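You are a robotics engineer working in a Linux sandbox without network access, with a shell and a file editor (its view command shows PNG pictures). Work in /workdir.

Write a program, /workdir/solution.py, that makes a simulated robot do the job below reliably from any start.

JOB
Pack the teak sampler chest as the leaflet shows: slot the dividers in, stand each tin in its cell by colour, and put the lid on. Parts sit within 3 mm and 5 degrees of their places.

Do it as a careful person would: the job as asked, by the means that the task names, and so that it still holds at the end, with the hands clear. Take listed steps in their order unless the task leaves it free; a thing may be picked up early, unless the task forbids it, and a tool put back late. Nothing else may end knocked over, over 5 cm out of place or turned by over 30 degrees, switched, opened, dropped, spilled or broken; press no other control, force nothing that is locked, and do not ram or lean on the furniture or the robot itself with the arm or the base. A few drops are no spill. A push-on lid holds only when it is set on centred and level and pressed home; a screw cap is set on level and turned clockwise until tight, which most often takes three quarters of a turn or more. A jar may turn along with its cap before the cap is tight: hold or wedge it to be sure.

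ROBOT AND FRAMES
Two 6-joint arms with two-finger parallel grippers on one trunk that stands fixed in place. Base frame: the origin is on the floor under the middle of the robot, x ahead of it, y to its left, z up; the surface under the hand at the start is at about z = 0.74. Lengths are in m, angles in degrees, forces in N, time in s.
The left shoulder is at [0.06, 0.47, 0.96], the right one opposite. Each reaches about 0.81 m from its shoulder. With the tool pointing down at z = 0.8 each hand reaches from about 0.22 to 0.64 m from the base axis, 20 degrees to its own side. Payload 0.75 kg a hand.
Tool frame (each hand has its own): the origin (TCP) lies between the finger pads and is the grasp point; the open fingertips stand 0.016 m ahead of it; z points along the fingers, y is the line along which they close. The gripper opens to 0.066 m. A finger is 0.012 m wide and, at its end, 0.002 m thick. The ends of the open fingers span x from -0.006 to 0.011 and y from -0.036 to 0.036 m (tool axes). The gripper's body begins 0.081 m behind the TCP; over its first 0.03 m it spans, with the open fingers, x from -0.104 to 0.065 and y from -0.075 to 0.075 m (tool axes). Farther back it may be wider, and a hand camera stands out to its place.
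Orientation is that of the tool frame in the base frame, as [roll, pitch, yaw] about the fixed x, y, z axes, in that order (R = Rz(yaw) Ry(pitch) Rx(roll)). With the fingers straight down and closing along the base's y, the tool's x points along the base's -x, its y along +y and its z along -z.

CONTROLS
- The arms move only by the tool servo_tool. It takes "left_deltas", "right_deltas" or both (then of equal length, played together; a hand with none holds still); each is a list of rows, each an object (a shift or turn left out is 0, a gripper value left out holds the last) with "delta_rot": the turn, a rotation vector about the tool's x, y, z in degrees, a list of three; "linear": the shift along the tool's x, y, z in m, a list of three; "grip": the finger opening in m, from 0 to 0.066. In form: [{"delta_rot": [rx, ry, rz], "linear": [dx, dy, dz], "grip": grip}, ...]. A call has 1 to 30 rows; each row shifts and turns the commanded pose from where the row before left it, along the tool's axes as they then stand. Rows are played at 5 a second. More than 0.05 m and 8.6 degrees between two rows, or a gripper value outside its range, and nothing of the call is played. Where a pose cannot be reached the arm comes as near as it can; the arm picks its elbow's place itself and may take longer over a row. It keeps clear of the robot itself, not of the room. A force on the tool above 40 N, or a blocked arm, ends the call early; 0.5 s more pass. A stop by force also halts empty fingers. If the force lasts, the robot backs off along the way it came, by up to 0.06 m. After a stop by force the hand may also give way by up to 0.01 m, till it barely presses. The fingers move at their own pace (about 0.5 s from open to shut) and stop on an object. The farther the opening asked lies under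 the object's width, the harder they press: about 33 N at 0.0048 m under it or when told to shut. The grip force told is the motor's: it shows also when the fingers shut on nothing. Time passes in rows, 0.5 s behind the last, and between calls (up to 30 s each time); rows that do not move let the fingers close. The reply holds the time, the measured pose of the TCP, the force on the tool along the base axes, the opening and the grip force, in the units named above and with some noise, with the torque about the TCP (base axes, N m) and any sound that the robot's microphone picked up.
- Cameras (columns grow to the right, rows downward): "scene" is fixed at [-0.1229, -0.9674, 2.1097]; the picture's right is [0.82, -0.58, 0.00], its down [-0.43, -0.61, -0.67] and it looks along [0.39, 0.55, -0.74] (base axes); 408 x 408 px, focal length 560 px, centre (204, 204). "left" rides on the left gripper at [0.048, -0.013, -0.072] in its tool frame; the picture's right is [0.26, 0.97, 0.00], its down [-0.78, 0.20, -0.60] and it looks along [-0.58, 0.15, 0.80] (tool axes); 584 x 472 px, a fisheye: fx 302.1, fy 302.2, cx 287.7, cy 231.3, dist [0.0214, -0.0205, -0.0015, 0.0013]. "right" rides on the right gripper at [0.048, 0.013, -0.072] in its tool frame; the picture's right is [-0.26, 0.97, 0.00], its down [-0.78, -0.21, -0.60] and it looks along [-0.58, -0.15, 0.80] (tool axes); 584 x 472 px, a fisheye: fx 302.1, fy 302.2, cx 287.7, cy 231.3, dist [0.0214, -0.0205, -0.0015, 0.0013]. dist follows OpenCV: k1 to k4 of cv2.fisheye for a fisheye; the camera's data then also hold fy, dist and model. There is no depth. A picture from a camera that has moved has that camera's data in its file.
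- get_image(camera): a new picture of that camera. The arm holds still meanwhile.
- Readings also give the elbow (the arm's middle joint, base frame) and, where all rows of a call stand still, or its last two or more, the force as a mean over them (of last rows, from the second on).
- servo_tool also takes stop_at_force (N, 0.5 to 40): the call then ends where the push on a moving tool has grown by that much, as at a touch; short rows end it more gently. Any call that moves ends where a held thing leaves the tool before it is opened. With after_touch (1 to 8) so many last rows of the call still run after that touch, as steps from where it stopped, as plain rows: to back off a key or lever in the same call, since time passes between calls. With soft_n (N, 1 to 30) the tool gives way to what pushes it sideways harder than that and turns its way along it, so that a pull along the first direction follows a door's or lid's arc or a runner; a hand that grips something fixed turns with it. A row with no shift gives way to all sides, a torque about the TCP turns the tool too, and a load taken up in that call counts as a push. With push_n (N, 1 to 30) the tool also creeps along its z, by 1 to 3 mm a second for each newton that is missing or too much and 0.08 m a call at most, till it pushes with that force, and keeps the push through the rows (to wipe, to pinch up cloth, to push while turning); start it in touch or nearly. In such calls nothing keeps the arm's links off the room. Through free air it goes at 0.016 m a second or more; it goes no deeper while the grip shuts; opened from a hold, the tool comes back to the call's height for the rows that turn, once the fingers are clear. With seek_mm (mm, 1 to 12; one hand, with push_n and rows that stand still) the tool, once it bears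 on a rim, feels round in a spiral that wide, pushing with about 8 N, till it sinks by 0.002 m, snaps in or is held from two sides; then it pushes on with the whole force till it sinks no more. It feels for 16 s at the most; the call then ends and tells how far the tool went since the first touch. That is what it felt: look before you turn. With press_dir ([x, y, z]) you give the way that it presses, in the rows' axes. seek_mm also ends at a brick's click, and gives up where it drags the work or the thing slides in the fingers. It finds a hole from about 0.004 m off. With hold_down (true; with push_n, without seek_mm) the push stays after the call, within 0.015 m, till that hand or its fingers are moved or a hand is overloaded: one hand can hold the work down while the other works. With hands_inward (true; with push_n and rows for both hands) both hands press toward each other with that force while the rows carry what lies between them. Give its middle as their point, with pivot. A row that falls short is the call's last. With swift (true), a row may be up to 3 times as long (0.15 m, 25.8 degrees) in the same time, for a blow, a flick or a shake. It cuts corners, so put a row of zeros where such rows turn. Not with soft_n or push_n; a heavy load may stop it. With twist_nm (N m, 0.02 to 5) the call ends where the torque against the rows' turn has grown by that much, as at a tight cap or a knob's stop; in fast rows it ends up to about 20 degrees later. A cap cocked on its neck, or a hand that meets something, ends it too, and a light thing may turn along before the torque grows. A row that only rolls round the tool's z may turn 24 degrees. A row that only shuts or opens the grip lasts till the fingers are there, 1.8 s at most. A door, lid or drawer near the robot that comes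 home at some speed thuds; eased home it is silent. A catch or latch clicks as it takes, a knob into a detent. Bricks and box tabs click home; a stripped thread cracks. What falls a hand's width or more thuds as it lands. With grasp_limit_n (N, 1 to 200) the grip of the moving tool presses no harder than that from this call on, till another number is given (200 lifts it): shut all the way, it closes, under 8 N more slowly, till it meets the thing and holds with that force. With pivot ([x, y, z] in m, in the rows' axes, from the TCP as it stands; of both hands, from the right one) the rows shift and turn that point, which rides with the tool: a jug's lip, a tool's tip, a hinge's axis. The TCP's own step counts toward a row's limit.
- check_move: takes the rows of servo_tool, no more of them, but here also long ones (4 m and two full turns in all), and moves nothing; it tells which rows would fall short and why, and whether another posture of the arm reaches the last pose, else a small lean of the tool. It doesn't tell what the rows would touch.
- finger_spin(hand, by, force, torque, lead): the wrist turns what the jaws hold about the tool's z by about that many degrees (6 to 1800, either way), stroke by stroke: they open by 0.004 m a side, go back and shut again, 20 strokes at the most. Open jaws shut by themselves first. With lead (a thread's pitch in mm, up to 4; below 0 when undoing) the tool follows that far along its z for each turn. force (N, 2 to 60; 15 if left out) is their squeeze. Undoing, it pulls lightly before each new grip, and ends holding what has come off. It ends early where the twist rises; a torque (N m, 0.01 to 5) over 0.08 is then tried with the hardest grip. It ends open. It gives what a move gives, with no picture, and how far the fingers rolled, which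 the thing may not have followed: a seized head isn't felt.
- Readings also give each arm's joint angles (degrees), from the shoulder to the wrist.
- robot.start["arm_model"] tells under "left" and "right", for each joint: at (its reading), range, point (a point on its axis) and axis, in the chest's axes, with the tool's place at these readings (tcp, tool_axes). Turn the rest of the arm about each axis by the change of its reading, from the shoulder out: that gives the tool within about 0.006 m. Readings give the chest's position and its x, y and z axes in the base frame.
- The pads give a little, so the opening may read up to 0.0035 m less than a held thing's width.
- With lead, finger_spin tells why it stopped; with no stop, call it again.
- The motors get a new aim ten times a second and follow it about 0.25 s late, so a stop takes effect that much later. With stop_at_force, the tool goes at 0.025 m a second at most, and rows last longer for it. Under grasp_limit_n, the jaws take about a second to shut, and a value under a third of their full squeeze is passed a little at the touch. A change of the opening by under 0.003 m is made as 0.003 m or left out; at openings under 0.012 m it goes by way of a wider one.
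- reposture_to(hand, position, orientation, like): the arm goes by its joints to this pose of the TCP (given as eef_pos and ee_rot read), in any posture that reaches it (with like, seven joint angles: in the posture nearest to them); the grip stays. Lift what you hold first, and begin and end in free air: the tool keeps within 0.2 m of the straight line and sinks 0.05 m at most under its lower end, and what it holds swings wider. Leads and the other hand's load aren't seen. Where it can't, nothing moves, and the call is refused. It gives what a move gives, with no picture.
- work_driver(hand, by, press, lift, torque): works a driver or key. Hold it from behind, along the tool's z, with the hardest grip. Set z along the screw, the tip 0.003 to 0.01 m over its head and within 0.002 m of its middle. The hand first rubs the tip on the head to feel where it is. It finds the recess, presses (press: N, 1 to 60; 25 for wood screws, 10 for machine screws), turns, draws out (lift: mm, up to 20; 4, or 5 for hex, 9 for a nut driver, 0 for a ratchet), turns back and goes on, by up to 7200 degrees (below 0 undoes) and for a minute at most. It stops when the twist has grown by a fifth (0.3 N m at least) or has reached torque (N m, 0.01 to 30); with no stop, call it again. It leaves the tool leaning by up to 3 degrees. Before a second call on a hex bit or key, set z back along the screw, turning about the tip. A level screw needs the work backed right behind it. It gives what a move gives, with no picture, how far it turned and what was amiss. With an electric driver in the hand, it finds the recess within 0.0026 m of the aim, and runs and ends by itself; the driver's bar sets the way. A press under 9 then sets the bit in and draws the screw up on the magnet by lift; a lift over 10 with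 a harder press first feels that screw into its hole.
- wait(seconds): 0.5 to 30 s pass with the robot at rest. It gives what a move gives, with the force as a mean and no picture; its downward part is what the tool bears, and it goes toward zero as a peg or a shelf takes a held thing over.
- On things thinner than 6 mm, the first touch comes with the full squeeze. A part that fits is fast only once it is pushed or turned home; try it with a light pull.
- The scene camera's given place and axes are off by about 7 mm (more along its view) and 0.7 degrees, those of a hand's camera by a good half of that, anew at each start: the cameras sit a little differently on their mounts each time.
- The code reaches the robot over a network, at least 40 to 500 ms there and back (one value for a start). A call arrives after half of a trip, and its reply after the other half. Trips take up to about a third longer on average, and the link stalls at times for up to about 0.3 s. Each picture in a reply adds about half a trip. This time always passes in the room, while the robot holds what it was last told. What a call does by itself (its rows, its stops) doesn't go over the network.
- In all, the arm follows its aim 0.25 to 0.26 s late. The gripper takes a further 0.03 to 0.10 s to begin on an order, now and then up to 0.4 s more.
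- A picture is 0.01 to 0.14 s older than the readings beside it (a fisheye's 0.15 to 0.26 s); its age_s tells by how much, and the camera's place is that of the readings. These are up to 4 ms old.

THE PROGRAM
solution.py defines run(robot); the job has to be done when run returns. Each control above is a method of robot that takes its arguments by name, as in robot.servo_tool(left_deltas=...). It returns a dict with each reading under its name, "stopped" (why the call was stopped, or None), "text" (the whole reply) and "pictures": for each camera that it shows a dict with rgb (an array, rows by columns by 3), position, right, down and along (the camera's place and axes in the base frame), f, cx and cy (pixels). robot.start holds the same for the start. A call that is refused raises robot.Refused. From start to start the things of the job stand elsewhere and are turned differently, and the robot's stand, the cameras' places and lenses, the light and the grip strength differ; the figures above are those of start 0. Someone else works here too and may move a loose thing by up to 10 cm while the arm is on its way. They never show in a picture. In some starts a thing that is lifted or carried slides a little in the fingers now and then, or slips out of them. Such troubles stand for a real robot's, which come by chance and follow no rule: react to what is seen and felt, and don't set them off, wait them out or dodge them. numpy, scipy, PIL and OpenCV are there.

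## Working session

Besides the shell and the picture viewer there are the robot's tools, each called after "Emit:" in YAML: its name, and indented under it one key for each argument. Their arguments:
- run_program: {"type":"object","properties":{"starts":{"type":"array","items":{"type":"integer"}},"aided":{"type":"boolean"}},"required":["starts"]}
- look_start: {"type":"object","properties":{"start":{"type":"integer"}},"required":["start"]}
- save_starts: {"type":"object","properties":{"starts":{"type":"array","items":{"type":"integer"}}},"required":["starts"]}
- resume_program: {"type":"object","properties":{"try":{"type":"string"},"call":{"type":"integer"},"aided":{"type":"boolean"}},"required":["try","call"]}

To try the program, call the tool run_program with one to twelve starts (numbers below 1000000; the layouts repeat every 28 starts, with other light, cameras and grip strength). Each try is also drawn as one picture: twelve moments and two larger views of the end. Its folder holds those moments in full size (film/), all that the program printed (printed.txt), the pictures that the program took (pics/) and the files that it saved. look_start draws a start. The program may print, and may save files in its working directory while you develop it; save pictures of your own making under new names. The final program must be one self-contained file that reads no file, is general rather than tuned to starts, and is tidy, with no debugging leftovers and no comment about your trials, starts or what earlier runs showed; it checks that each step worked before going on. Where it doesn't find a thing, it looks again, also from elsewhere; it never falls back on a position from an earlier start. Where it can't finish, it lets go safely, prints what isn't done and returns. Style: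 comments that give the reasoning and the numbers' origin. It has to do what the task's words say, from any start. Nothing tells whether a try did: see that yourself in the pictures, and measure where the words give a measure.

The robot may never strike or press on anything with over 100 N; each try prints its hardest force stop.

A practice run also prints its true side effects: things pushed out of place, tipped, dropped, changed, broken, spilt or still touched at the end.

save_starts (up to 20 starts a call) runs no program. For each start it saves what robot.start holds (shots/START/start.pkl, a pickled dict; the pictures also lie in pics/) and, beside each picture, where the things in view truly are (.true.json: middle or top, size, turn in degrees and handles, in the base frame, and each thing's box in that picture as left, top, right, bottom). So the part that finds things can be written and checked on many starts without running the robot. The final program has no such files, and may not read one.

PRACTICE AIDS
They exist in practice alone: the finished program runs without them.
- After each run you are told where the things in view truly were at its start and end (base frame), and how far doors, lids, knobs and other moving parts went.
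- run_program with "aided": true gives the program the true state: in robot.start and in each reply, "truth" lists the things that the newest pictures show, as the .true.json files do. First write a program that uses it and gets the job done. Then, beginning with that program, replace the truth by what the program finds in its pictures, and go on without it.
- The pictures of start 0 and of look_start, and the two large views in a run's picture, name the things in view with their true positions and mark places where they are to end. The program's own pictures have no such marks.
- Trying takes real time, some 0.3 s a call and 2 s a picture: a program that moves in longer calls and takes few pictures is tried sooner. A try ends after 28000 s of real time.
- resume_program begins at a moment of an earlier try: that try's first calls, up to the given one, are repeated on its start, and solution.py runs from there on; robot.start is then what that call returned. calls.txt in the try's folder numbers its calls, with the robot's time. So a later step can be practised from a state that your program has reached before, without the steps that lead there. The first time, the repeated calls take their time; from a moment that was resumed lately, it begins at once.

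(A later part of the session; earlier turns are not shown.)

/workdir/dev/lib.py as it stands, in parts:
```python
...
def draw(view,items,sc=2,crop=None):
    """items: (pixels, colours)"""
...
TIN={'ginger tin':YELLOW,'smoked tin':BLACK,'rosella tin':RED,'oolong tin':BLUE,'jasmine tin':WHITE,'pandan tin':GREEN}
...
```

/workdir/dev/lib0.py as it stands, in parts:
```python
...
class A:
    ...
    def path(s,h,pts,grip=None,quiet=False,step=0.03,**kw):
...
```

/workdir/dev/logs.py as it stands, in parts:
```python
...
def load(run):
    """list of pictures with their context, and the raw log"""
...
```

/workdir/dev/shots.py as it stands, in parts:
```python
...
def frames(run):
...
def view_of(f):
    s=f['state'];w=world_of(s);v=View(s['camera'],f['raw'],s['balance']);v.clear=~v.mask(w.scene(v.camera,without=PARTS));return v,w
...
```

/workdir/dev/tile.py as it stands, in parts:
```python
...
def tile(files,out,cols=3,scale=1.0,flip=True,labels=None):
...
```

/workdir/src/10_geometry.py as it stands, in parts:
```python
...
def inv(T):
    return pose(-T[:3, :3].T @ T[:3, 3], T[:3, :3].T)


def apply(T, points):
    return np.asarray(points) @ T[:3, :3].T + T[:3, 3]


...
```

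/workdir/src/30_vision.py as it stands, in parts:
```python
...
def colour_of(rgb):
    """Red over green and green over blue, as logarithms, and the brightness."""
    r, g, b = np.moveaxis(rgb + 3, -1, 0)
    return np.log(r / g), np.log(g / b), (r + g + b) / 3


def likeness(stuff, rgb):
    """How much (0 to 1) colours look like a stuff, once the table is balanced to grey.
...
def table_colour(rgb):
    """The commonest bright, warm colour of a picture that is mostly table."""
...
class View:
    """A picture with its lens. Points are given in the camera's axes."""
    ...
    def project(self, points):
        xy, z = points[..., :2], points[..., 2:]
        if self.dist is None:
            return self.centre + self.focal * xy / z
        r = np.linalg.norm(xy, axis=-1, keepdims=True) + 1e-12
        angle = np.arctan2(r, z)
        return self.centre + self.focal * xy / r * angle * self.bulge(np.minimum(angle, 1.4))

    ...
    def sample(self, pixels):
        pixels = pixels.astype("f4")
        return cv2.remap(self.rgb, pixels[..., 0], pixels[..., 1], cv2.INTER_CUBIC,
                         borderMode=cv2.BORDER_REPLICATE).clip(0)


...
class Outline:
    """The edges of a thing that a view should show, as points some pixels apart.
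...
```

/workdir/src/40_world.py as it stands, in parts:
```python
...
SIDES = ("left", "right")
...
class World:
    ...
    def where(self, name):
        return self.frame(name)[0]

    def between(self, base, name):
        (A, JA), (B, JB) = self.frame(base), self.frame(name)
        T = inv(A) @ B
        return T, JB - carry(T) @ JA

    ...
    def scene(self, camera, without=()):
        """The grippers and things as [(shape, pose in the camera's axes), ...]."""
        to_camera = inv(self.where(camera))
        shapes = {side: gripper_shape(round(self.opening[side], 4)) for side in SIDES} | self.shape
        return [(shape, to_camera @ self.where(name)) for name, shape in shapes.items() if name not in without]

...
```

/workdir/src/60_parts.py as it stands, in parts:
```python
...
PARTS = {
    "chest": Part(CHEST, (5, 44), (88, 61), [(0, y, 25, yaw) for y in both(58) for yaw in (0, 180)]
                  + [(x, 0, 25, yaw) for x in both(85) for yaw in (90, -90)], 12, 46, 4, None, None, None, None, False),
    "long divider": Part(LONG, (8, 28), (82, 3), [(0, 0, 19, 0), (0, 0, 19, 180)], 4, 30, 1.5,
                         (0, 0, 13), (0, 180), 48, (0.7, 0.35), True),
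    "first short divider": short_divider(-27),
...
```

```bash
cd /workdir && python3 dev/story.py '012_start0' p 146 215 | head -70; python3 dev/shots.py 012_start0 "range(147,200)" 4 0.55 >/dev/null; python3 - <<'E'
import pickle
log=pickle.load(open('/workdir/runs/012_start0/log.pkl','rb'))
for t in log[0][2]['truth']: print(t)
E
```

```text
== 012_start0
146   final [] [-0.3  0.2  0.5  0.2  0.   0.1]
146 search yellow tin
148     spot white tin [0.6  0.69 0.16 0.  ] (0.19, 27)
148     spot white tin [ 0.58  0.68 -0.16  0.  ] (0.11, 45)
148     spot white tin [ 0.51  0.69 -0.05  0.  ] (0.16, 29)
148     spot white tin [ 0.51  0.69 -0.09  0.  ] (0.06, 49)
148     spot white tin [ 0.51  0.7  -0.01  0.  ] (0.18, 48)
150     spot yellow tin [ 0.82  0.59 -0.32  0.  ] (0.88, 47)
150     spotted yellow tin [ 0.591 -0.317  0.743] 1.71
150     spot black tin [ 0.51  0.51 -0.39  0.  ] (0.12, 60)
150     spot red tin [ 0.63  0.58 -0.24  0.  ] (0.93, 54)
150     spotted red tin [ 0.584 -0.239  0.743] 1.56
150     spot blue tin [ 0.73  0.51 -0.33  0.  ] (0.61, 53)
150     spotted blue tin [ 0.511 -0.325  0.743] 1.34
150     spot white tin [ 0.56  0.69 -0.22  0.  ] (0.22, 32)
150     spot white tin [ 0.51  0.7  -0.07  0.  ] (0.1, 23)
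150     spot white tin [ 0.5   0.7  -0.12  0.  ] (0.1, 48)
150     spot green tin [ 0.81  0.5  -0.25  0.  ] (0.7, 53)
150     spotted green tin [ 0.506 -0.247  0.741] 1.50
150 pick yellow tin right
162   gripped 43.5 miss 2.4 0.7
164 carry yellow tin
171   dipped to 35.0: 29.5 [-1.8 -0.6 29.3 -0.2  0.4 -0.3]
176   dipped to 0.0: -0.3 [-1.  -0.6 -0.5 -0.1  0.5 -0.2]
180   final [] [-0.5 -0.3 -0.4  0.3  0.1  0. ]
180 search black tin
183     spot white tin [ 0.59  0.69 -0.17  0.  ] (0.19, 45)
183     spot white tin [0.59 0.69 0.16 0.  ] (0.16, 27)
183     spot white tin [ 0.51  0.69 -0.1   0.  ] (0.1, 48)
183     spot white tin [ 0.5   0.69 -0.05  0.  ] (0.2, 37)
185     spot black tin [ 0.55  0.51 -0.38  0.  ] (0.24, 52)
185     spot white tin [ 0.55  0.69 -0.22  0.  ] (0.21, 34)
185     spot white tin [ 0.51  0.7  -0.08  0.  ] (0.2, 24)
185     spot white tin [ 0.5   0.7  -0.13  0.  ] (0.08, 47)
187     spot lid [0.78 0.59 0.33 0.  ] (0.82, 181)
187     spotted lid [0.591 0.328 0.743] 1.30
187     spot white tin [0.6  0.7  0.18 0.  ] (0.21, 38)
189     spot white tin [ 0.64  0.67 -0.19  0.  ] (0.27, 29)
189     spot white tin [0.53 0.68 0.14 0.  ] (0.22, 29)
191     spot white tin [ 0.61  0.67 -0.22  0.  ] (0.27, 28)
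191     spot white tin [0.52 0.67 0.11 0.  ] (0.15, 24)
193     spot white tin [ 0.61  0.67 -0.14  0.  ] (0.22, 34)
195     spot white tin [ 0.59  0.6  -0.4   0.  ] (0.63, 53)
195     spotted white tin [ 0.598 -0.397  0.744] 1.22
199     spot black tin [ 0.52  0.51 -0.38  0.  ] (0.21, 38)
206     spot black tin [ 0.55  0.51 -0.38  0.  ] (0.14, 45)
{'name': 'teak chest', 'centre': [0.548, -0.022, 0.764], 'size': [0.182, 0.128, 0.048], 'yaw': 7.0, 'tilt': 0, 'foot_top_z': [0.74, 0.788]}
{'name': 'long divider', 'centre': [0.587, 0.192, 0.76], 'size': [0.164, 0.004, 0.032], 'yaw': 1.0, 'tilt': 0, 'foot_top_z': [0.744, 0.776]}
{'name': 'short divider', 'centre': [0.586, 0.232, 0.76], 'size': [0.11, 0.004, 0.032], 'yaw': 1.0, 'tilt': 0, 'foot_top_z': [0.744, 0.776]}
{'name': 'short divider', 'centre': [0.588, 0.152, 0.76], 'size': [0.11, 0.004, 0.032], 'yaw': 1.0, 'tilt': 0, 'foot_top_z': [0.744, 0.776]}
{'name': 'ginger tin', 'centre': [0.592, -0.311, 0.773], 'size': [0.045, 0.045, 0.058], 'yaw': -50.0, 'tilt': 0, 'foot_top_z': [0.744, 0.802]}
{'name': 'smoked tin', 'centre': [0.52, -0.397, 0.773], 'size': [0.045, 0.045, 0.058], 'yaw': -84.0, 'tilt': 0, 'foot_top_z': [0.744, 0.802]}
{'name': 'rosella tin', 'centre': [0.584, -0.233, 0.773], 'size': [0.045, 0.045, 0.058], 'yaw': -67.0, 'tilt': 0, 'foot_top_z': [0.744, 0.802]}
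{'name': 'oolong tin', 'centre': [0.512, -0.319, 0.773], 'size': [0.045, 0.045, 0.058], 'yaw': -101.0, 'tilt': 0, 'foot_top_z': [0.744, 0.802]}
{'name': 'jasmine tin', 'centre': [0.6, -0.388, 0.773], 'size': [0.045, 0.045, 0.058], 'yaw': -33.0, 'tilt': 0, 'foot_top_z': [0.744, 0.802]}
{'name': 'pandan tin', 'centre': [0.504, -0.242, 0.773], 'size': [0.045, 0.045, 0.058], 'yaw': -118.0, 'tilt': 0, 'foot_top_z': [0.744, 0.802]}
{'name': 'teak lid', 'centre': [0.584, 0.333, 0.775], 'size': [0.182, 0.128, 0.062], 'yaw': 1.0, 'tilt': 0, 'foot_top_z': [0.744, 0.806]}
{'name': 'tin tray', 'centre': [0.552, -0.315, 0.746], 'size': [0.25, 0.18, 0.013], 'yaw': -84.0, 'tilt': 0, 'foot_top_z': [0.74, 0.753]}
{'name': 'woodwork tray', 'centre': [0.586, 0.267, 0.747], 'size': [0.29, 0.215, 0.014], 'yaw': -89.0, 'tilt': 0, 'foot_top_z': [0.74, 0.754]}
```

View /workdir/out/t.png

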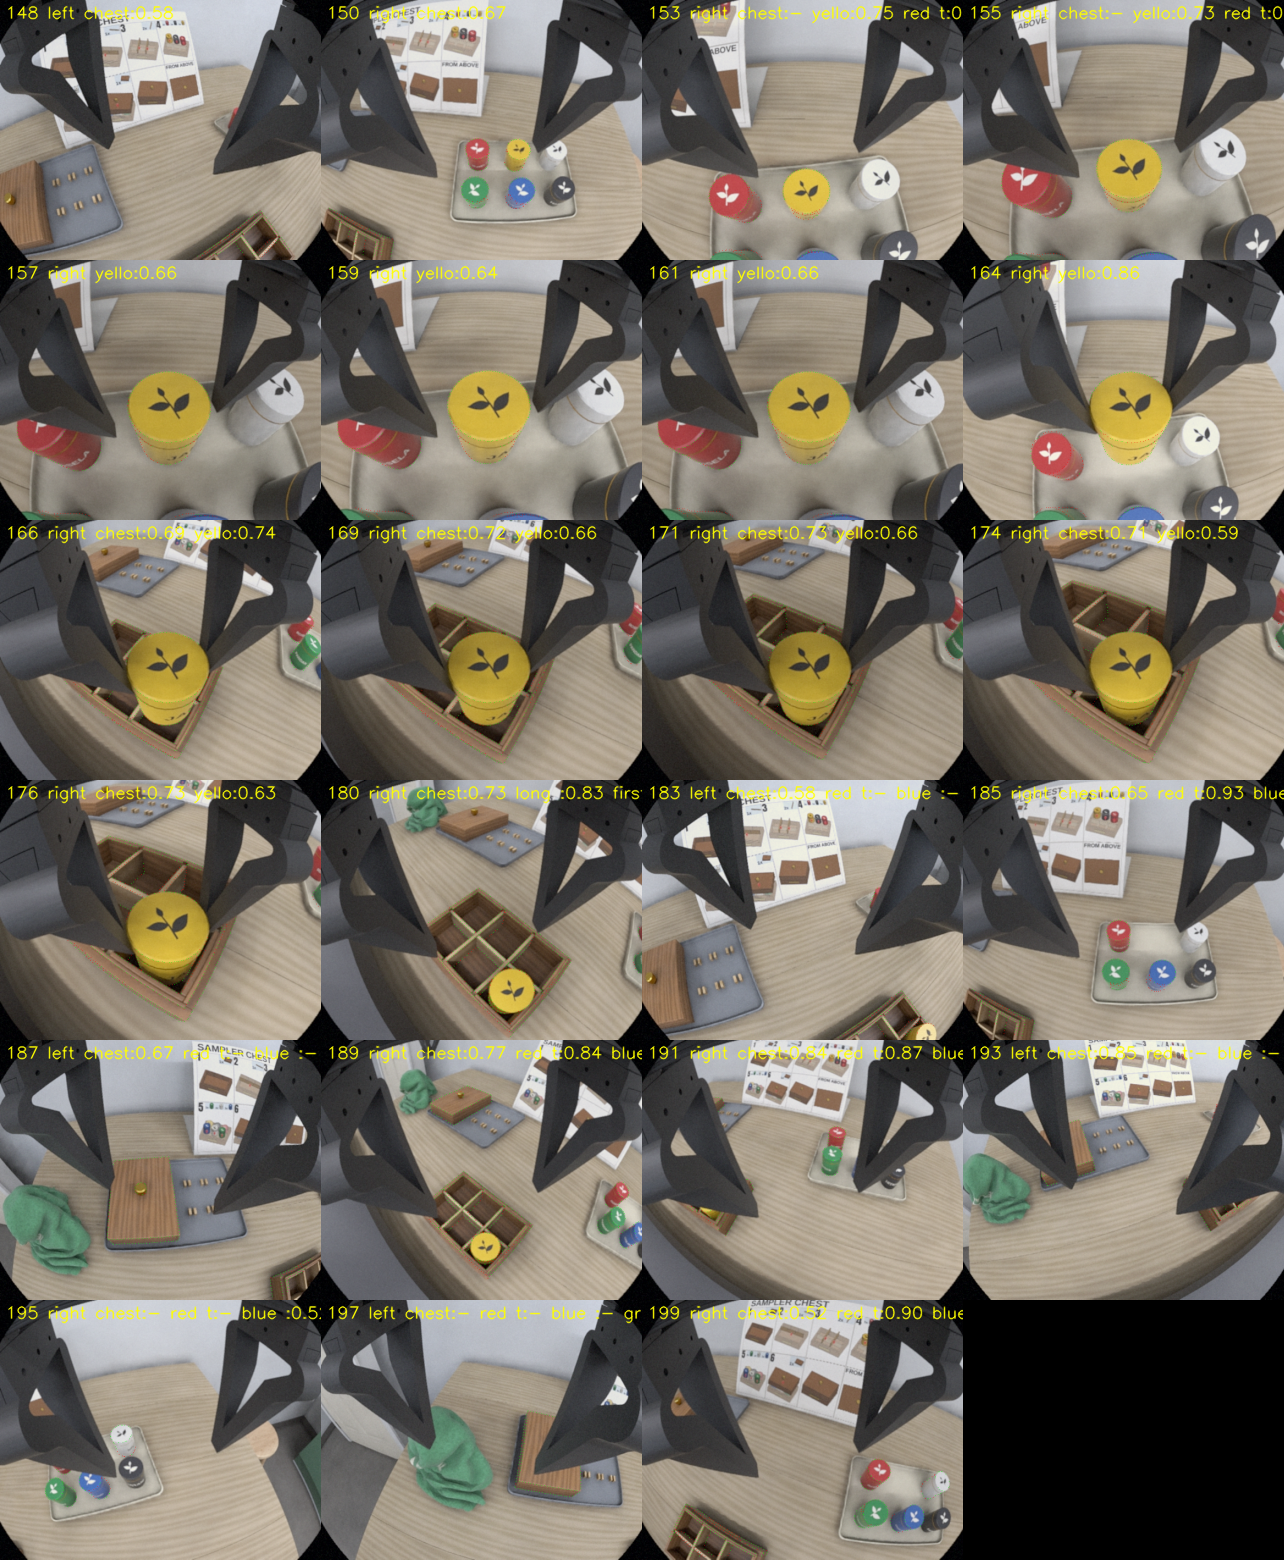

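```bash
cd /workdir && cat dev/logs.py dev/tile.py; ls shots | wc -l; ls shots/0 shots/0/* | head -20; cat dev/col3.py; python3 - <<'E'
import pickle
s=pickle.load(open('/workdir/shots/3/start.pkl','rb'));print(s.keys()); print({k:(v if k!='rgb' else v.shape) for k,v in s['pictures']['left'].items()})
E
cat shots/3/pics/*right*.true.json | head -c 700
```

```text
import pickle,cv2,numpy as np
def load(run):
    """list of pictures with their context, and the raw log"""
    log=pickle.load(open(f'/workdir/runs/{run}/log.pkl','rb'));out=[];last=log[0][2];tag='';truth={}
    for i,(n,kw,r) in enumerate(log):
        if n=='note':
            if kw['name']=='tag': tag=kw['tag']
            continue
        if 'time' in r and 'left_eef_pos' in r: last=r
        if n=='get_image':
            c=kw['camera'];p=dict(r['pictures'][c]);p['rgb']=cv2.imdecode(p['rgb'],1)
            out.append(dict(h=c,tag=tag,last=last,raw=p,all=r.get('truth',[]),truth={t['name']:t for t in r.get('truth',[])},i=i))
    return out,log
import sys,cv2,numpy as np
def tile(files,out,cols=3,scale=1.0,flip=True,labels=None):
    ims=[]
    for i,f in enumerate(files):
        im=cv2.imread(f) if isinstance(f,str) else f
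        if flip and im.shape[1]==584: im=im[::-1,::-1].copy()
        if scale!=1: im=cv2.resize(im,None,fx=scale,fy=scale,interpolation=cv2.INTER_CUBIC if scale>1 else cv2.INTER_AREA)
        im=np.ascontiguousarray(im)
        lab=labels[i] if labels else (f.split('/')[-1] if isinstance(f,str) else str(i))
        cv2.putText(im,lab,(5,18),0,0.55,(0,255,255),1,cv2.LINE_AA)
        ims.append(im)
    H=max(i.shape[0] for i in ims);W=max(i.shape[1] for i in ims)
    ims=[np.pad(i,((0,H-i.shape[0]),(0,W-i.shape[1]),(0,0))) for i in ims]
    while len(ims)%cols: ims.append(np.zeros_like(ims[0]))
    cv2.imwrite(out,np.vstack([np.hstack(ims[i:i+cols]) for i in range(0,len(ims),cols)]))
if __name__=='__main__':
    tile(sys.argv[4:],sys.argv[1],int(sys.argv[2]),float(sys.argv[3]))
48
shots/0/start.pkl

shots/0:
pics
start.pkl

shots/0/pics:
000_left.json
000_left.png
000_left.true.json
000_right.json
000_right.png
000_right.true.json
000_scene.json
000_scene.png
000_scene.true.json
from lib import *
C=pickle.load(open('out/colours.pkl','rb'));names='NOTHING ROBOT TEAK GROOVE BIRCH BRASS YELLOW BLACK RED BLUE WHITE GREEN'.split();ims=[];lab=[]
for k in sorted(C):
    a,b,l=colour_of(C[k]);print(f'{names[k]:8}',len(a),'a',np.percentile(a,[3,25,50,75,97]),'b',np.percentile(b,[3,25,50,75,97]),'l',np.percentile(l,[3,25,50,75,97]).round(),'|',' '.join(f'{names[j][:3]} {likeness(j,C[k]).mean():.2f}' for j in range(1,12) if j not in(3,5) and likeness(j,C[k]).mean()>.02))
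    if names[k] in('NOTHING','TEAK','BIRCH','WHITE','BLACK','ROBOT'):
        H=np.histogram2d(b,a,bins=100,range=[[-.5,.5],[-.4,.6]])[0];im=cv2.applyColorMap((255*(H/H.max())**.33).astype('u1'),cv2.COLORMAP_INFERNO);im=cv2.resize(im,None,fx=4,fy=4,interpolation=cv2.INTER_NEAREST);im[::40,::4]=120;im[::4,::40]=120;im[200]=200;im[:,160]=200;ims.append(im);lab.append(names[k])
tile(ims,'out/t.png',3,1,labels=lab)
dict_keys(['stopped', 'text', 'time', 'left_eef_pos', 'left_ee_rot', 'left_contact_force', 'left_ft_torque', 'left_grip_width', 'left_grasp_force', 'left_joint angles', 'left_elbow', 'right_eef_pos', 'right_ee_rot', 'right_contact_force', 'right_ft_torque', 'right_grip_width', 'right_grasp_force', 'right_joint angles', 'right_elbow', 'chest position', 'chest axes', 'pictures', 'arm_model'])
{'position': array([0.2871, 0.1021, 1.0721]), 'right': array([-0.2551,  0.9668,  0.0143]), 'down': array([0.7802, 0.197 , 0.5937]), 'along': array([ 0.5711,  0.1626, -0.8046]), 'f': 302.1, 'cx': 287.7, 'cy': 231.3, 'fy': 302.2, 'dist': array([ 0.0214, -0.0205, -0.0015,  0.0013]), 'model': 'fisheye', 'age_s': 0.246, 'rgb': (472, 584, 3)}
{"time_s": 0.0, "things": [{"name": "teak chest", "centre": [0.601, -0.076, 0.764], "size": [0.182, 0.128, 0.048], "yaw": -92.0, "tilt": 0, "foot_top_z": [0.74, 0.788], "box": [346, 194, 422, 289]}, {"name": "long divider", "centre": [0.564, 0.154, 0.76], "size": [0.164, 0.004, 0.032], "yaw": 6.0, "tilt": 0, "foot_top_z": [0.744, 0.776], "box": [531, 130, 562, 193]}, {"name": "short divider", "centre": [0.56, 0.194, 0.76], "size": [0.11, 0.004, 0.032], "yaw": 6.0, "tilt": 0, "foot_top_z": [0.744, 0.776], "box": [548, 141, 577, 197]}, {"name": "short divider", "centre": [0.568, 0.115, 0.76], "size": [0.11, 0.004, 0.032], "yaw": 6.0, "tilt": 0, "foot_top_z":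 [0.744, 0.776], "box": [518, 154, 5
```

```bash
cd /workdir && cat > dev/tinsheet.py <<'E'
import sys;sys.path.insert(0,'/workdir/dev')
from lib import *
import json
ims=[];labs=[]
for d in sorted(glob.glob('/workdir/shots/*')):
    s=pickle.load(open(d+'/start.pkl','rb'))
    for h in SIDES:
        T={t['name']:t for t in json.load(open(f'{d}/pics/000_{h}.true.json'))['things']}
        if 'smoked tin' in T and 'jasmine tin' in T:
            b=np.array([T[n]['box'] for n in TIN if n in T]);c=((b[:,:2].min(0)+b[:,2:].max(0))//2)
            if np.hypot(*(c-[288,231]))>170: continue
            v=View(h,s['pictures'][h],table_colour(s['pictures'][h]['rgb']))
            im=np.pad(v.rgb[...,::-1].clip(0,255).astype('u1'),((90,90),(90,90),(0,0)))[c[1]+20:c[1]+160,c[0]+10:c[0]+170]
            ims.append(im[::-1,::-1].copy());labs.append(d.split('/')[-1])
print(len(ims));tile(ims[:40],'/workdir/out/t.png',8,1.2,flip=False,labels=labs)
E
python3 dev/tinsheet.py
```

```text
Traceback (most recent call last):
  File "/workdir/dev/tinsheet.py", line 10, in <module>
    b=np.array([T[n]['box'] for n in TIN if n in T]);c=((b[:,:2].min(0)+b[:,2:].max(0))//2)
                ~~~~^^^^^^^
KeyError: 'box'
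```

View /workdir/out/t.png

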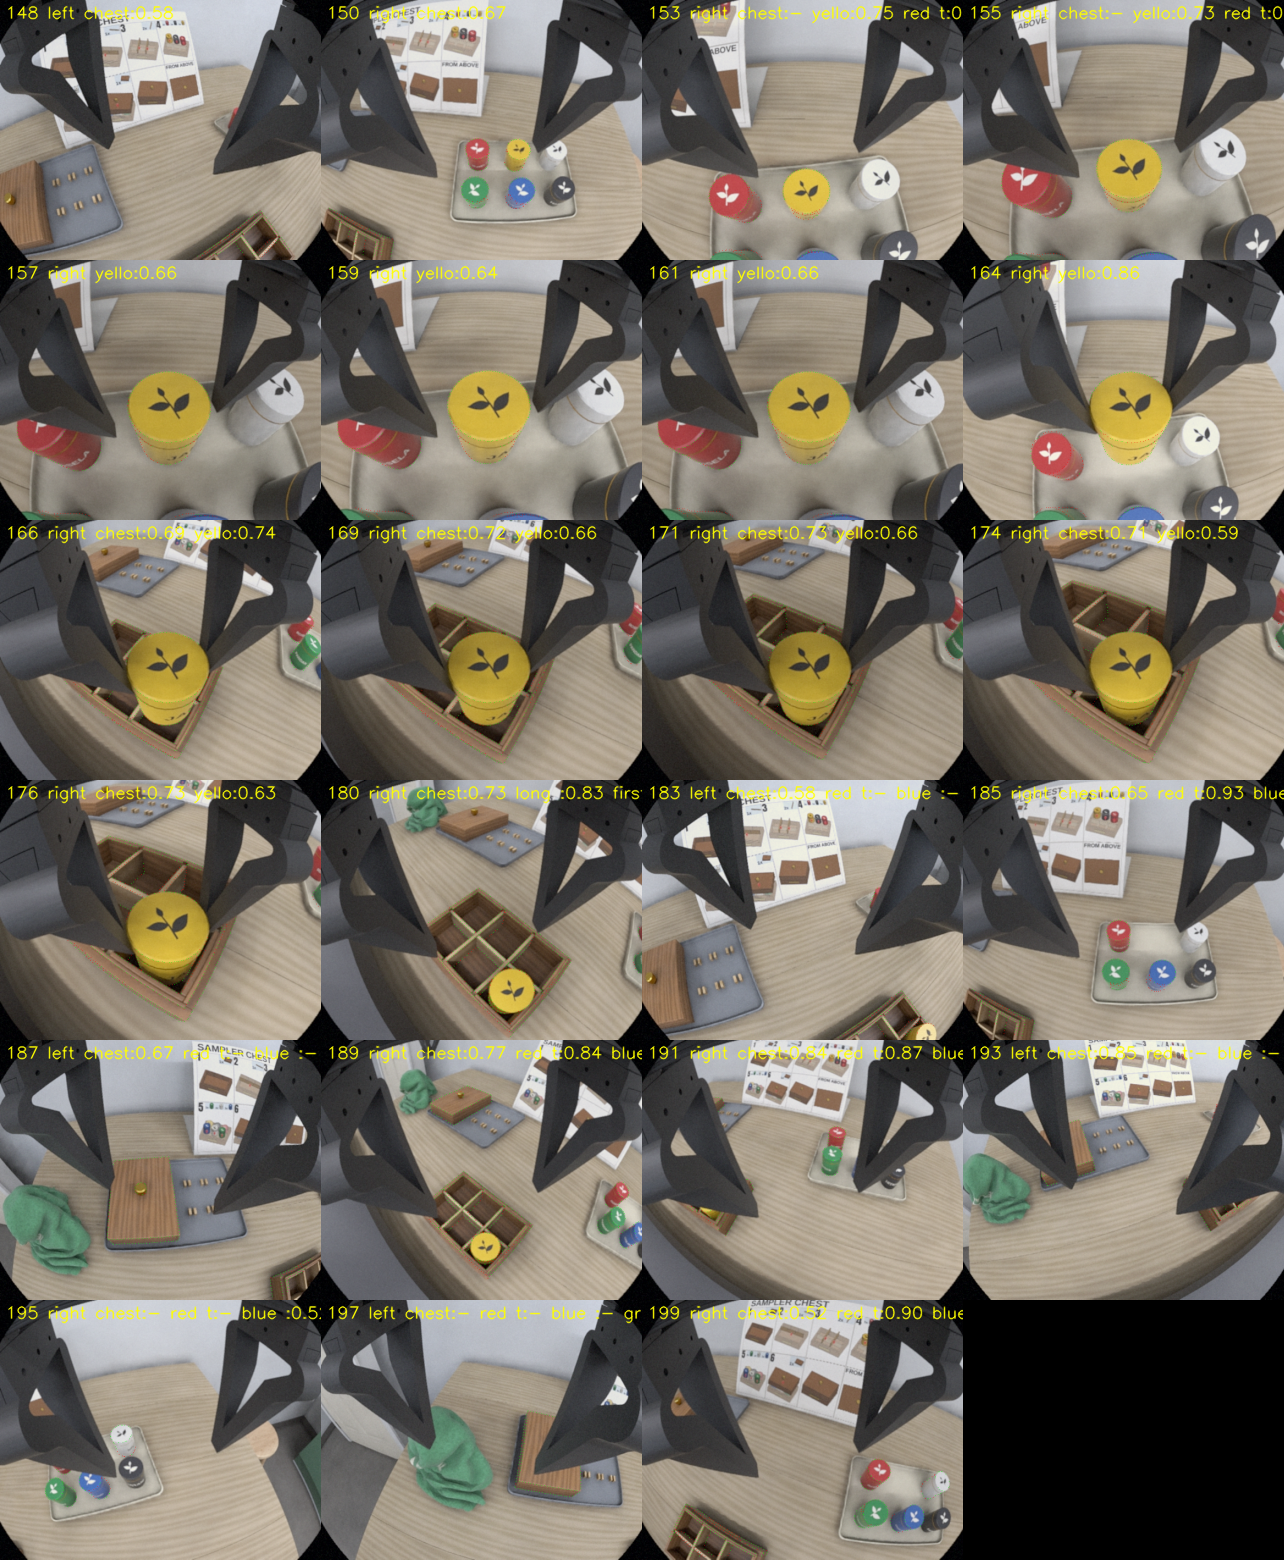

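```bash
cd /workdir && sed -i "s/\['things'\]}/['things'] if 'box' in t}/" dev/tinsheet.py && rm -f out/t.png && python3 dev/tinsheet.py
```

```text
28
```

View /workdir/out/t.png

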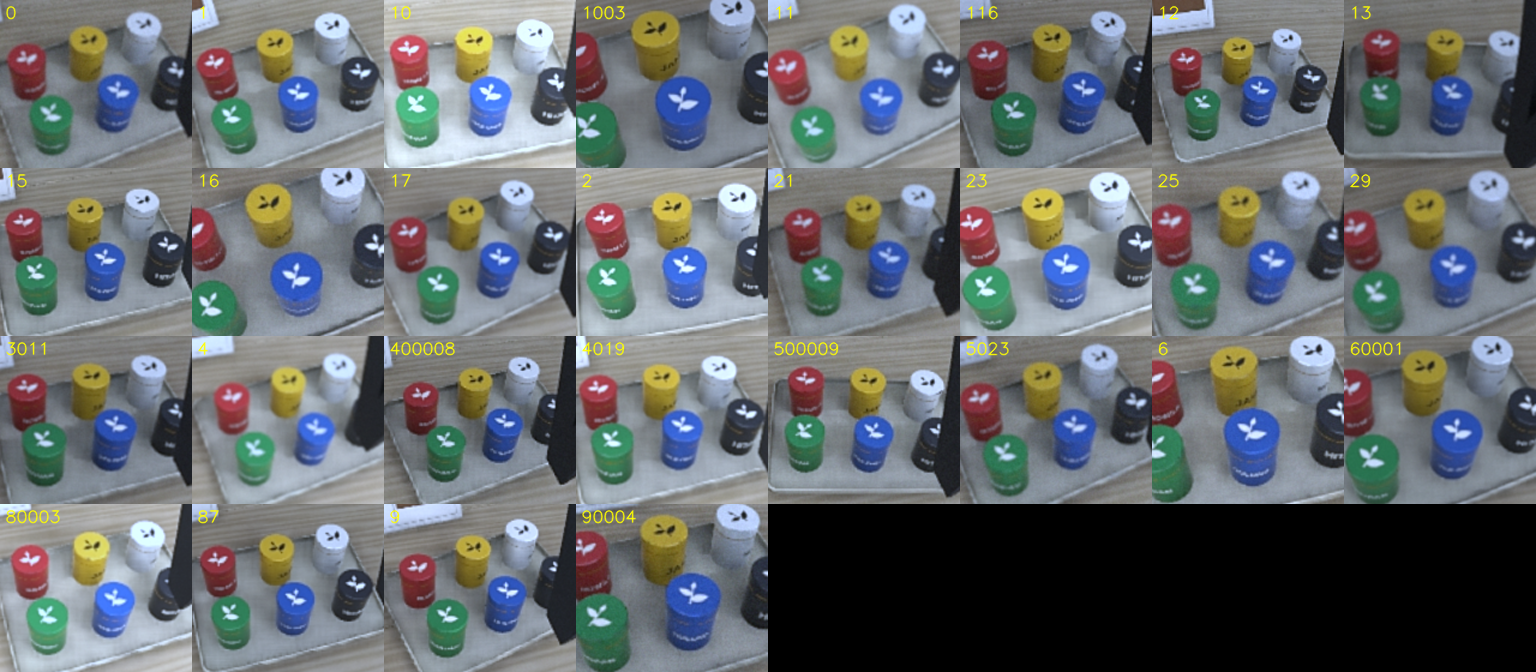

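```bash
cd /workdir && cat > dev/held.py <<'E'
# held.py RUNGLOB : true place of held things in the (estimated) tool frame, their true tilt, and the estimate
import sys;sys.path.insert(0,'/workdir/dev')
from shots import *
NAME={'chest':'teak chest','lid':'teak lid','long divider':'long divider','yellow tin':'ginger tin','black tin':'smoked tin','red tin':'rosella tin','blue tin':'oolong tin','white tin':'jasmine tin','green tin':'pandan tin'}
for d in sorted(glob.glob(f'/workdir/runs/{sys.argv[1]}')):
    run=d.split('/')[-1];F=frames(run);print(run);line={};last=None
    for c,f in F.items():
        if 'state' not in f: continue
        s=f['state']
        for n in s['known']:
            h=s['parent'][n]
            if h in SIDES and h==f['h'] and NAME.get(n) in f['truth']:
                t=f['truth'][NAME[n]];W=s['where'];est=apply(W[n],PARTS[n].shape.middle)
                e=(est-t['centre'])@W[h][:3,:3]*1000
                line.setdefault(n,[]).append(f"{c}:{e[0]:.0f},{e[1]:.0f},{e[2]:.0f}/{t['tilt']:.0f}~{np.degrees(np.arccos(min(1,W[n][2,2]))):.1f}")
    for n,l in line.items(): print('  ',n[:6],' '.join(l[:7]))
E
python3 dev/held.py '012_start*'
```

```text
012_start0
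   long d 48:-4,-5,1/2~0.6 51:-1,-0,-1/2~1.2 55:-2,-0,-0/1~0.5 58:-2,1,0/1~0.5 60:-2,0,-1/1~0.4 62:-2,0,-1/1~0.5 65:-2,-0,-1/0~0.2
   yellow 164:4,-6,1/0~0.3 166:-0,-2,0/0~0.5 169:-0,-2,-0/1~0.6 171:0,-2,-0/0~0.5 174:0,-2,-0/0~0.2 176:1,-2,-1/0~0.5
012_start2
   long d 60:2,9,1/0~1.2 62:6,-1,-3/1~0.3 66:6,-0,-2/0~0.2 69:6,-1,-1/1~0.4 71:6,-1,-1/1~0.4 73:7,-1,-1/1~0.4 75:6,-1,-1/1~0.4
   yellow 208:-2,6,0/1~0.5 210:-4,5,-0/0~0.3 213:-4,5,0/1~0.7 215:-4,5,-0/1~0.4 218:-4,5,-0/0~0.6 220:-4,5,-0/0~0.3
   black  233:-2,6,-1/0~0.1 235:-2,4,0/0~0.6 238:-3,4,-0/0~0.4 240:-2,5,-1/1~0.8 243:-3,5,1/0~0.2 245:-2,4,0/0~0.5
   red ti 264:-3,7,-0/1~0.5 267:-2,5,0/0~0.7 270:-2,5,0/1~0.7 272:-2,4,1/1~0.7 274:-2,5,1/0~0.3 277:-2,5,1/0~0.2 279:-2,5,0/0~0.1
   blue t 300:-4,5,-0/0~0.4 302:-4,5,0/0~0.2 305:-3,6,0/0~0.5 307:-4,6,0/1~0.6 310:-4,6,1/0~0.6 312:-4,6,0/0~0.3
   white  325:-3,6,-1/0~0.4 327:-3,6,-0/1~0.7 330:-2,6,-0/1~0.7 332:-3,6,-0/1~0.7 335:-3,6,0/0~0.5 337:-3,6,0/1~0.5 339:-3,5,-0/0~0.2
   green  352:-3,6,0/0~0.1 354:-3,5,0/1~0.4 357:-2,6,-0/0~0.2 359:-2,6,0/1~1.1 362:-3,5,0/0~0.3 364:-3,6,0/0~0.3
   lid 390:3,9,2/0~0.6 392:5,0,-0/0~1.1 396:4,-0,-0/1~0.3 399:3,1,-1/0~0.2 402:5,1,-1/0~0.4 405:5,1,-1/1~0.8 408:5,1,-1/1~0.3
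012_start5
   long d 43:-6,-6,1/0~1.6 45:-3,3,-2/2~0.9 49:-2,1,0/0~0.6 52:-2,2,-1/1~0.3 54:-2,2,0/1~0.3 56:-2,1,0/1~0.5 58:-2,2,-0/1~0.5
   yellow 202:4,-6,0/1~0.3 205:1,-4,0/1~0.7 208:2,-3,-0/1~0.3 210:1,-3,-0/1~0.8 213:1,-4,0/1~0.5 215:1,-4,1/1~0.8 217:1,-3,0/0~0.1
   black  240:5,-4,1/0~0.5 242:0,-3,0/0~0.6 245:1,-3,0/1~0.7 247:2,-3,0/0~0.4 250:2,-3,0/1~0.4 252:1,-3,0/1~0.6 254:0,-3,1/0~0.7
   red ti 291:6,-4,0/1~0.5 294:1,-2,-1/0~0.3 297:1,-2,-0/0~0.4 299:0,-2,-0/0~0.4 302:1,-2,-0/1~0.6 304:-0,-2,0/0~0.8
   blue t 317:4,-4,1/0~0.4 319:-0,-2,0/0~0.4 322:0,-3,0/0~0.2 324:1,-2,0/1~0.8 327:-0,-3,0/1~0.5 329:0,-3,0/1~0.7 331:-1,-3,1/0~0.6
   white  346:5,-5,-0/0~0.2 348:1,-2,0/0~0.6 351:0,-2,-0/1~0.6 353:-0,-1,-1/1~0.6 356:3,1,-1/1~1.2 358:2,-0,-0/2~1.3 360:1,-1,-0/1~0.8
   green  388:2,-5,-0/0~0.3 390:0,-1,-0/0~0.3 393:-1,-1,0/1~1.0 395:-0,-1,0/0~0.1 398:-0,-1,0/1~0.9 400:-0,-1,0/0~0.5
   lid 419:-7,-6,-0/0~0.3 421:-3,3,0/1~1.0 425:-3,3,-0/1~0.4 428:-3,2,-0/1~0.4 431:-3,3,0/1~0.4 434:-3,2,-1/0~0.1 437:-2,3,-1/0~0.3
012_start9
   long d 59:-5,8,0/0~1.2 62:4,6,0/2~1.0 66:3,6,-1/1~0.4 69:3,6,-1/0~0.6 72:3,6,-1/0~0.6
   yellow 167:-10,4,-0/1~0.3 169:-5,-2,0/0~0.3 172:-5,-2,0/1~0.5 174:-5,-2,-0/1~0.6 177:-5,-2,0/1~0.8 179:-5,-3,-0/1~0.5 181:-5,-3,0/0~0.2
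   black  196:-11,2,1/1~3.1 198:-6,-3,1/4~1.1 201:-6,-3,1/3~0.2 203:-6,-2,1/3~0.7 206:-6,-3,1/2~0.2 208:-6,-4,1/2~0.4 210:-6,-2,1/2~0.2
   red ti 225:-10,2,1/1~0.4 227:-4,-1,-1/0~0.2 230:-4,-1,0/0~0.4 232:-5,-2,0/1~0.9 235:-5,-1,1/1~1.0 237:-5,-1,-0/1~0.6 239:-4,-1,-0/1~0.5
   blue t 254:-11,1,2/0~3.9 256:-7,-1,1/4~0.6 259:-7,-1,0/4~0.6 261:-7,-1,2/4~1.3 264:-8,-1,2/3~0.6 266:-7,-1,1/3~1.1
   white  299:-12,2,1/1~1.1 302:-7,-1,-1/0~0.5 305:-6,-1,-0/1~0.8 307:-7,-0,-1/0~0.2 310:-6,0,-0/1~0.5 312:-7,0,-0/0~0.2
   green  336:-10,-1,3/180~0.6 338:-6,-1,2/179~0.4 341:-7,-2,3/179~0.5 343:-7,-1,3/179~0.9 346:-10,-1,2/168~5.9 348:-10,-1,3/174~0.4 350:-10,-1,3/174~0.3
   lid 381:-3,8,-1/1~1.0 384:3,7,-1/1~1.0 388:2,7,-1/0~0.3 391:2,7,-0/1~0.3 394:1,8,-1/1~0.4 397:2,8,-1/0~0.3 400:2,8,-1/0~0.4
```

```bash
cd /workdir && cat > dev/col4.py <<'E'
import sys;sys.path.insert(0,'/workdir/dev')
from shots import *
def level(v):
    a,b,l=colour_of(cv2.blur(v.rgb,(3,3))[::4,::4]);m=(abs(a)<.05)&(abs(b)<.07)&(l>50);return np.median(l[m]),m.mean()
R={};L=[]
for run in ('012_start0','012_start2','012_start5','012_start9'):
    F=frames(run)
    for c,f in F.items():
        if 'state' not in f: continue
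        ns=[e['thing'] for e in f['see'] if 'tin' in e['thing'] and e['sighting'] and e['sighting']['share']>.45]
        if not ns: continue
        v,w=view_of(f);lv,fr=level(v);L.append((lv,fr))
        for n in ns:
            if n not in w.shape: continue
            o=Outline(v,w.shape[n],w.between(v.camera,n)[0],w.scene(v.camera,[n]),5)
            m=o.inner!=o.outer
            if m.sum()<5: continue
            for k,sel in (('top',m&(o.points[:,2]>.057)),('side',m&(o.points[:,2]<.057))):
                if sel.any():
                    for side,d in (('in',-2.5),('out',2.5)):
                        col=v.sample((o.pixels[sel]+d*o.normals[sel])[None])[0];a,b,l=colour_of(col)
                        R.setdefault((n,k,side),[]).append(np.c_[a,b,a-.55*b,l/lv])
print(np.percentile(L,[0,5,50,95,100],0).T)
for k in sorted(R):
    x=np.vstack(R[k]);p=np.percentile(x,[5,25,50,75,95],0).T
    print(f"{k[0][:6]:6} {k[1]:4} {k[2]:3}",'a',p[0],'b',p[1],'red',p[2],'l',p[3])
pickle.dump(R,open('/workdir/out/tincol.pkl','wb'))
E
python3 dev/col4.py
```

```text
[[111.01 122.74 137.78 164.49 182.99]
 [  0.18   0.21   0.3    0.39   0.5 ]]
black  side in  a [-0.09 -0.05 -0.02  0.1   0.19] b [-0.23 -0.08 -0.05  0.06  0.28] red [-0.04 -0.01  0.02  0.06  0.13] l [0.28 0.4  0.51 0.68 0.92]
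black  side out a [-0.07 -0.06  0.01  0.21  0.43] b [-0.08 -0.07 -0.03  0.2   0.64] red [-0.04 -0.02 -0.01  0.09  0.17] l [0.08 0.25 0.67 0.98 1.27]
black  top  in  a [-0.13 -0.11 -0.1  -0.08 -0.06] b [-0.28 -0.25 -0.24 -0.23 -0.19] red [-0.    0.02  0.04  0.05  0.08] l [0.24 0.29 0.33 0.36 0.44]
black  top  out a [-0.08 -0.06  0.01  0.16  0.36] b [-0.12 -0.06  0.02  0.15  0.55] red [-0.06 -0.02 -0.    0.04  0.18] l [0.17 0.34 0.79 0.96 1.12]
blue t side in  a [-0.51 -0.25 -0.17 -0.11  0.06] b [-0.74 -0.61 -0.48 -0.36 -0.26] red [-0.11  0.03  0.06  0.14  0.26] l [0.37 0.59 0.74 0.86 1.03]
blue t side out a [-0.1  -0.07 -0.06  0.17  0.38] b [-0.37 -0.14 -0.08 -0.01  0.27] red [-0.03 -0.02  0.01  0.15  0.39] l [0.08 0.28 0.82 1.03 1.26]
blue t top  in  a [-0.62 -0.59 -0.56 -0.54 -0.48] b [-0.8  -0.78 -0.77 -0.75 -0.72] red [-0.19 -0.16 -0.14 -0.12 -0.08] l [0.47 0.59 0.66 0.75 0.84]
blue t top  out a [-0.08 -0.07 -0.01  0.02  0.25] b [-0.11 -0.08 -0.04  0.02  0.32] red [-0.05 -0.03 -0.01  0.01  0.18] l [0.25 0.75 0.93 1.09 1.22]
green  side in  a [-0.77 -0.47 -0.32 -0.25 -0.12] b [0.07 0.13 0.23 0.32 0.4 ] red [-0.95 -0.62 -0.45 -0.33 -0.21] l [0.31 0.45 0.61 0.75 0.92]
green  side out a [-0.14 -0.08 -0.07  0.02  0.28] b [-0.07 -0.05 -0.03  0.23  0.72] red [-0.35 -0.09 -0.04 -0.03  0.11] l [0.08 0.4  0.83 1.05 1.22]
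green  top  in  a [-0.97 -0.93 -0.89 -0.85 -0.74] b [0.24 0.31 0.34 0.36 0.38] red [-1.17 -1.12 -1.08 -1.02 -0.87] l [0.4  0.49 0.55 0.62 0.69]
green  top  out a [-0.08 -0.07 -0.01  0.01  0.12] b [-0.08 -0.06 -0.    0.03  0.11] red [-0.06 -0.04 -0.02 -0.    0.03] l [0.29 0.84 0.96 1.07 1.22]
red ti side in  a [0.22 0.36 0.52 0.76 0.98] b [-0.16 -0.06 -0.03  0.06  0.25] red [0.22 0.35 0.51 0.74 1.06] l [0.29 0.49 0.63 0.74 0.92]
red ti side out a [-0.05 -0.03 -0.    0.31  0.83] b [-0.08 -0.07 -0.05  0.18  0.56] red [-0.02  0.    0.02  0.18  0.68] l [0.06 0.21 0.76 1.03 1.33]
red ti top  in  a [0.91 0.96 1.   1.06 1.11] b [-0.22 -0.2  -0.19 -0.17 -0.15] red [1.01 1.07 1.11 1.16 1.22] l [0.41 0.5  0.57 0.64 0.7 ]
red ti top  out a [-0.06  0.    0.02  0.05  0.43] b [-0.07 -0.01  0.02  0.04  0.38] red [-0.02  0.    0.01  0.04  0.21] l [0.16 0.75 0.9  1.02 1.33]
white  side in  a [-0.09 -0.08 -0.07 -0.05  0.02] b [-0.17 -0.15 -0.12 -0.1  -0.05] red [-0.02 -0.01 -0.    0.02  0.05] l [0.51 0.92 1.19 1.45 1.71]
white  side out a [-0.07 -0.06 -0.05  0.19  0.37] b [-0.08 -0.07 -0.05  0.13  0.4 ] red [-0.04 -0.03 -0.02  0.11  0.21] l [0.05 0.22 0.85 1.12 1.39]
white  top  in  a [-0.11 -0.1  -0.1  -0.09 -0.09] b [-0.18 -0.17 -0.17 -0.16 -0.15] red [-0.01 -0.01 -0.   -0.    0.01] l [1.07 1.24 1.41 1.6  1.74]
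white  top  out a [-0.07 -0.05  0.01  0.02  0.26] b [-0.15 -0.04  0.01  0.04  0.53] red [-0.2  -0.02 -0.01  0.01  0.15] l [0.16 0.67 0.86 0.96 1.22]
yellow side in  a [0.05 0.08 0.11 0.15 0.21] b [0.29 0.44 0.74 0.93 1.11] red [-0.47 -0.37 -0.27 -0.16 -0.1 ] l [0.33 0.7  0.88 1.01 1.14]
yellow side out a [-0.05 -0.04  0.16  0.33  0.68] b [-0.06 -0.03  0.1   0.45  1.2 ] red [-0.28 -0.03 -0.02  0.09  0.46] l [0.04 0.13 0.46 1.01 1.29]
yellow top  in  a [0.09 0.1  0.11 0.12 0.13] b [0.83 0.92 0.97 1.03 1.12] red [-0.51 -0.46 -0.43 -0.39 -0.34] l [0.63 0.75 0.95 1.04 1.14]
yellow top  out a [-0.05 -0.    0.03  0.2   0.35] b [-0.05  0.01  0.06  0.23  0.69] red [-0.07 -0.02 -0.    0.02  0.14] l [0.16 0.36 0.78 0.93 1.09]
```

```bash
cd /workdir && cat > dev/z.py <<'E'
import sys;sys.path.insert(0,'/workdir/dev')
from shots import *
ims=[];labs=[]
for run,c,n,at in (('012_start0',185,'black tin',(.512,-.397)),('012_start9',196,'black tin',None),('012_start9',254,'blue tin',None),('012_start9',201,'black tin',None)):
    f=frames(run)[c];v,w=view_of(f)
    p=v.project(apply(inv(w.where(v.camera)),[*at,.79])) if at else np.array([290,170.])
    sc=6 if at else 2
    raw=draw(v,[],sc,(p,420,440));ims.append(raw)
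    like=likeness(PARTS[n].shape.stuff[0],cv2.GaussianBlur(v.rgb,(0,0),.7));v.rgb=np.dstack([like*255]*3);ims.append(draw(v,[],sc,(p,420,440)))
    if at:
        v,w=view_of(f);x,y=p.astype(int);print(np.stack(colour_of(v.rgb[y,x-25:x+25:3]),1).round(2).T)
tile(ims,'/workdir/out/t.png',4,.9,flip=False)
E
python3 dev/z.py
```

```text
[[ -0.11  -0.11  -0.13  -0.08  -0.08  -0.09  -0.1   -0.04  -0.11  -0.07  -0.09  -0.11  -0.09  -0.01   0.    -0.05  -0.05]
 [ -0.2   -0.24  -0.26  -0.23  -0.17  -0.16  -0.18  -0.28  -0.22  -0.26  -0.26  -0.2   -0.13  -0.    -0.06  -0.06  -0.07]
 [ 55.21  54.98  57.15  67.91  87.18  86.48 127.    52.55  56.64  59.06  53.62  71.67  54.93  59.76  52.11  52.26  54.31]]
```

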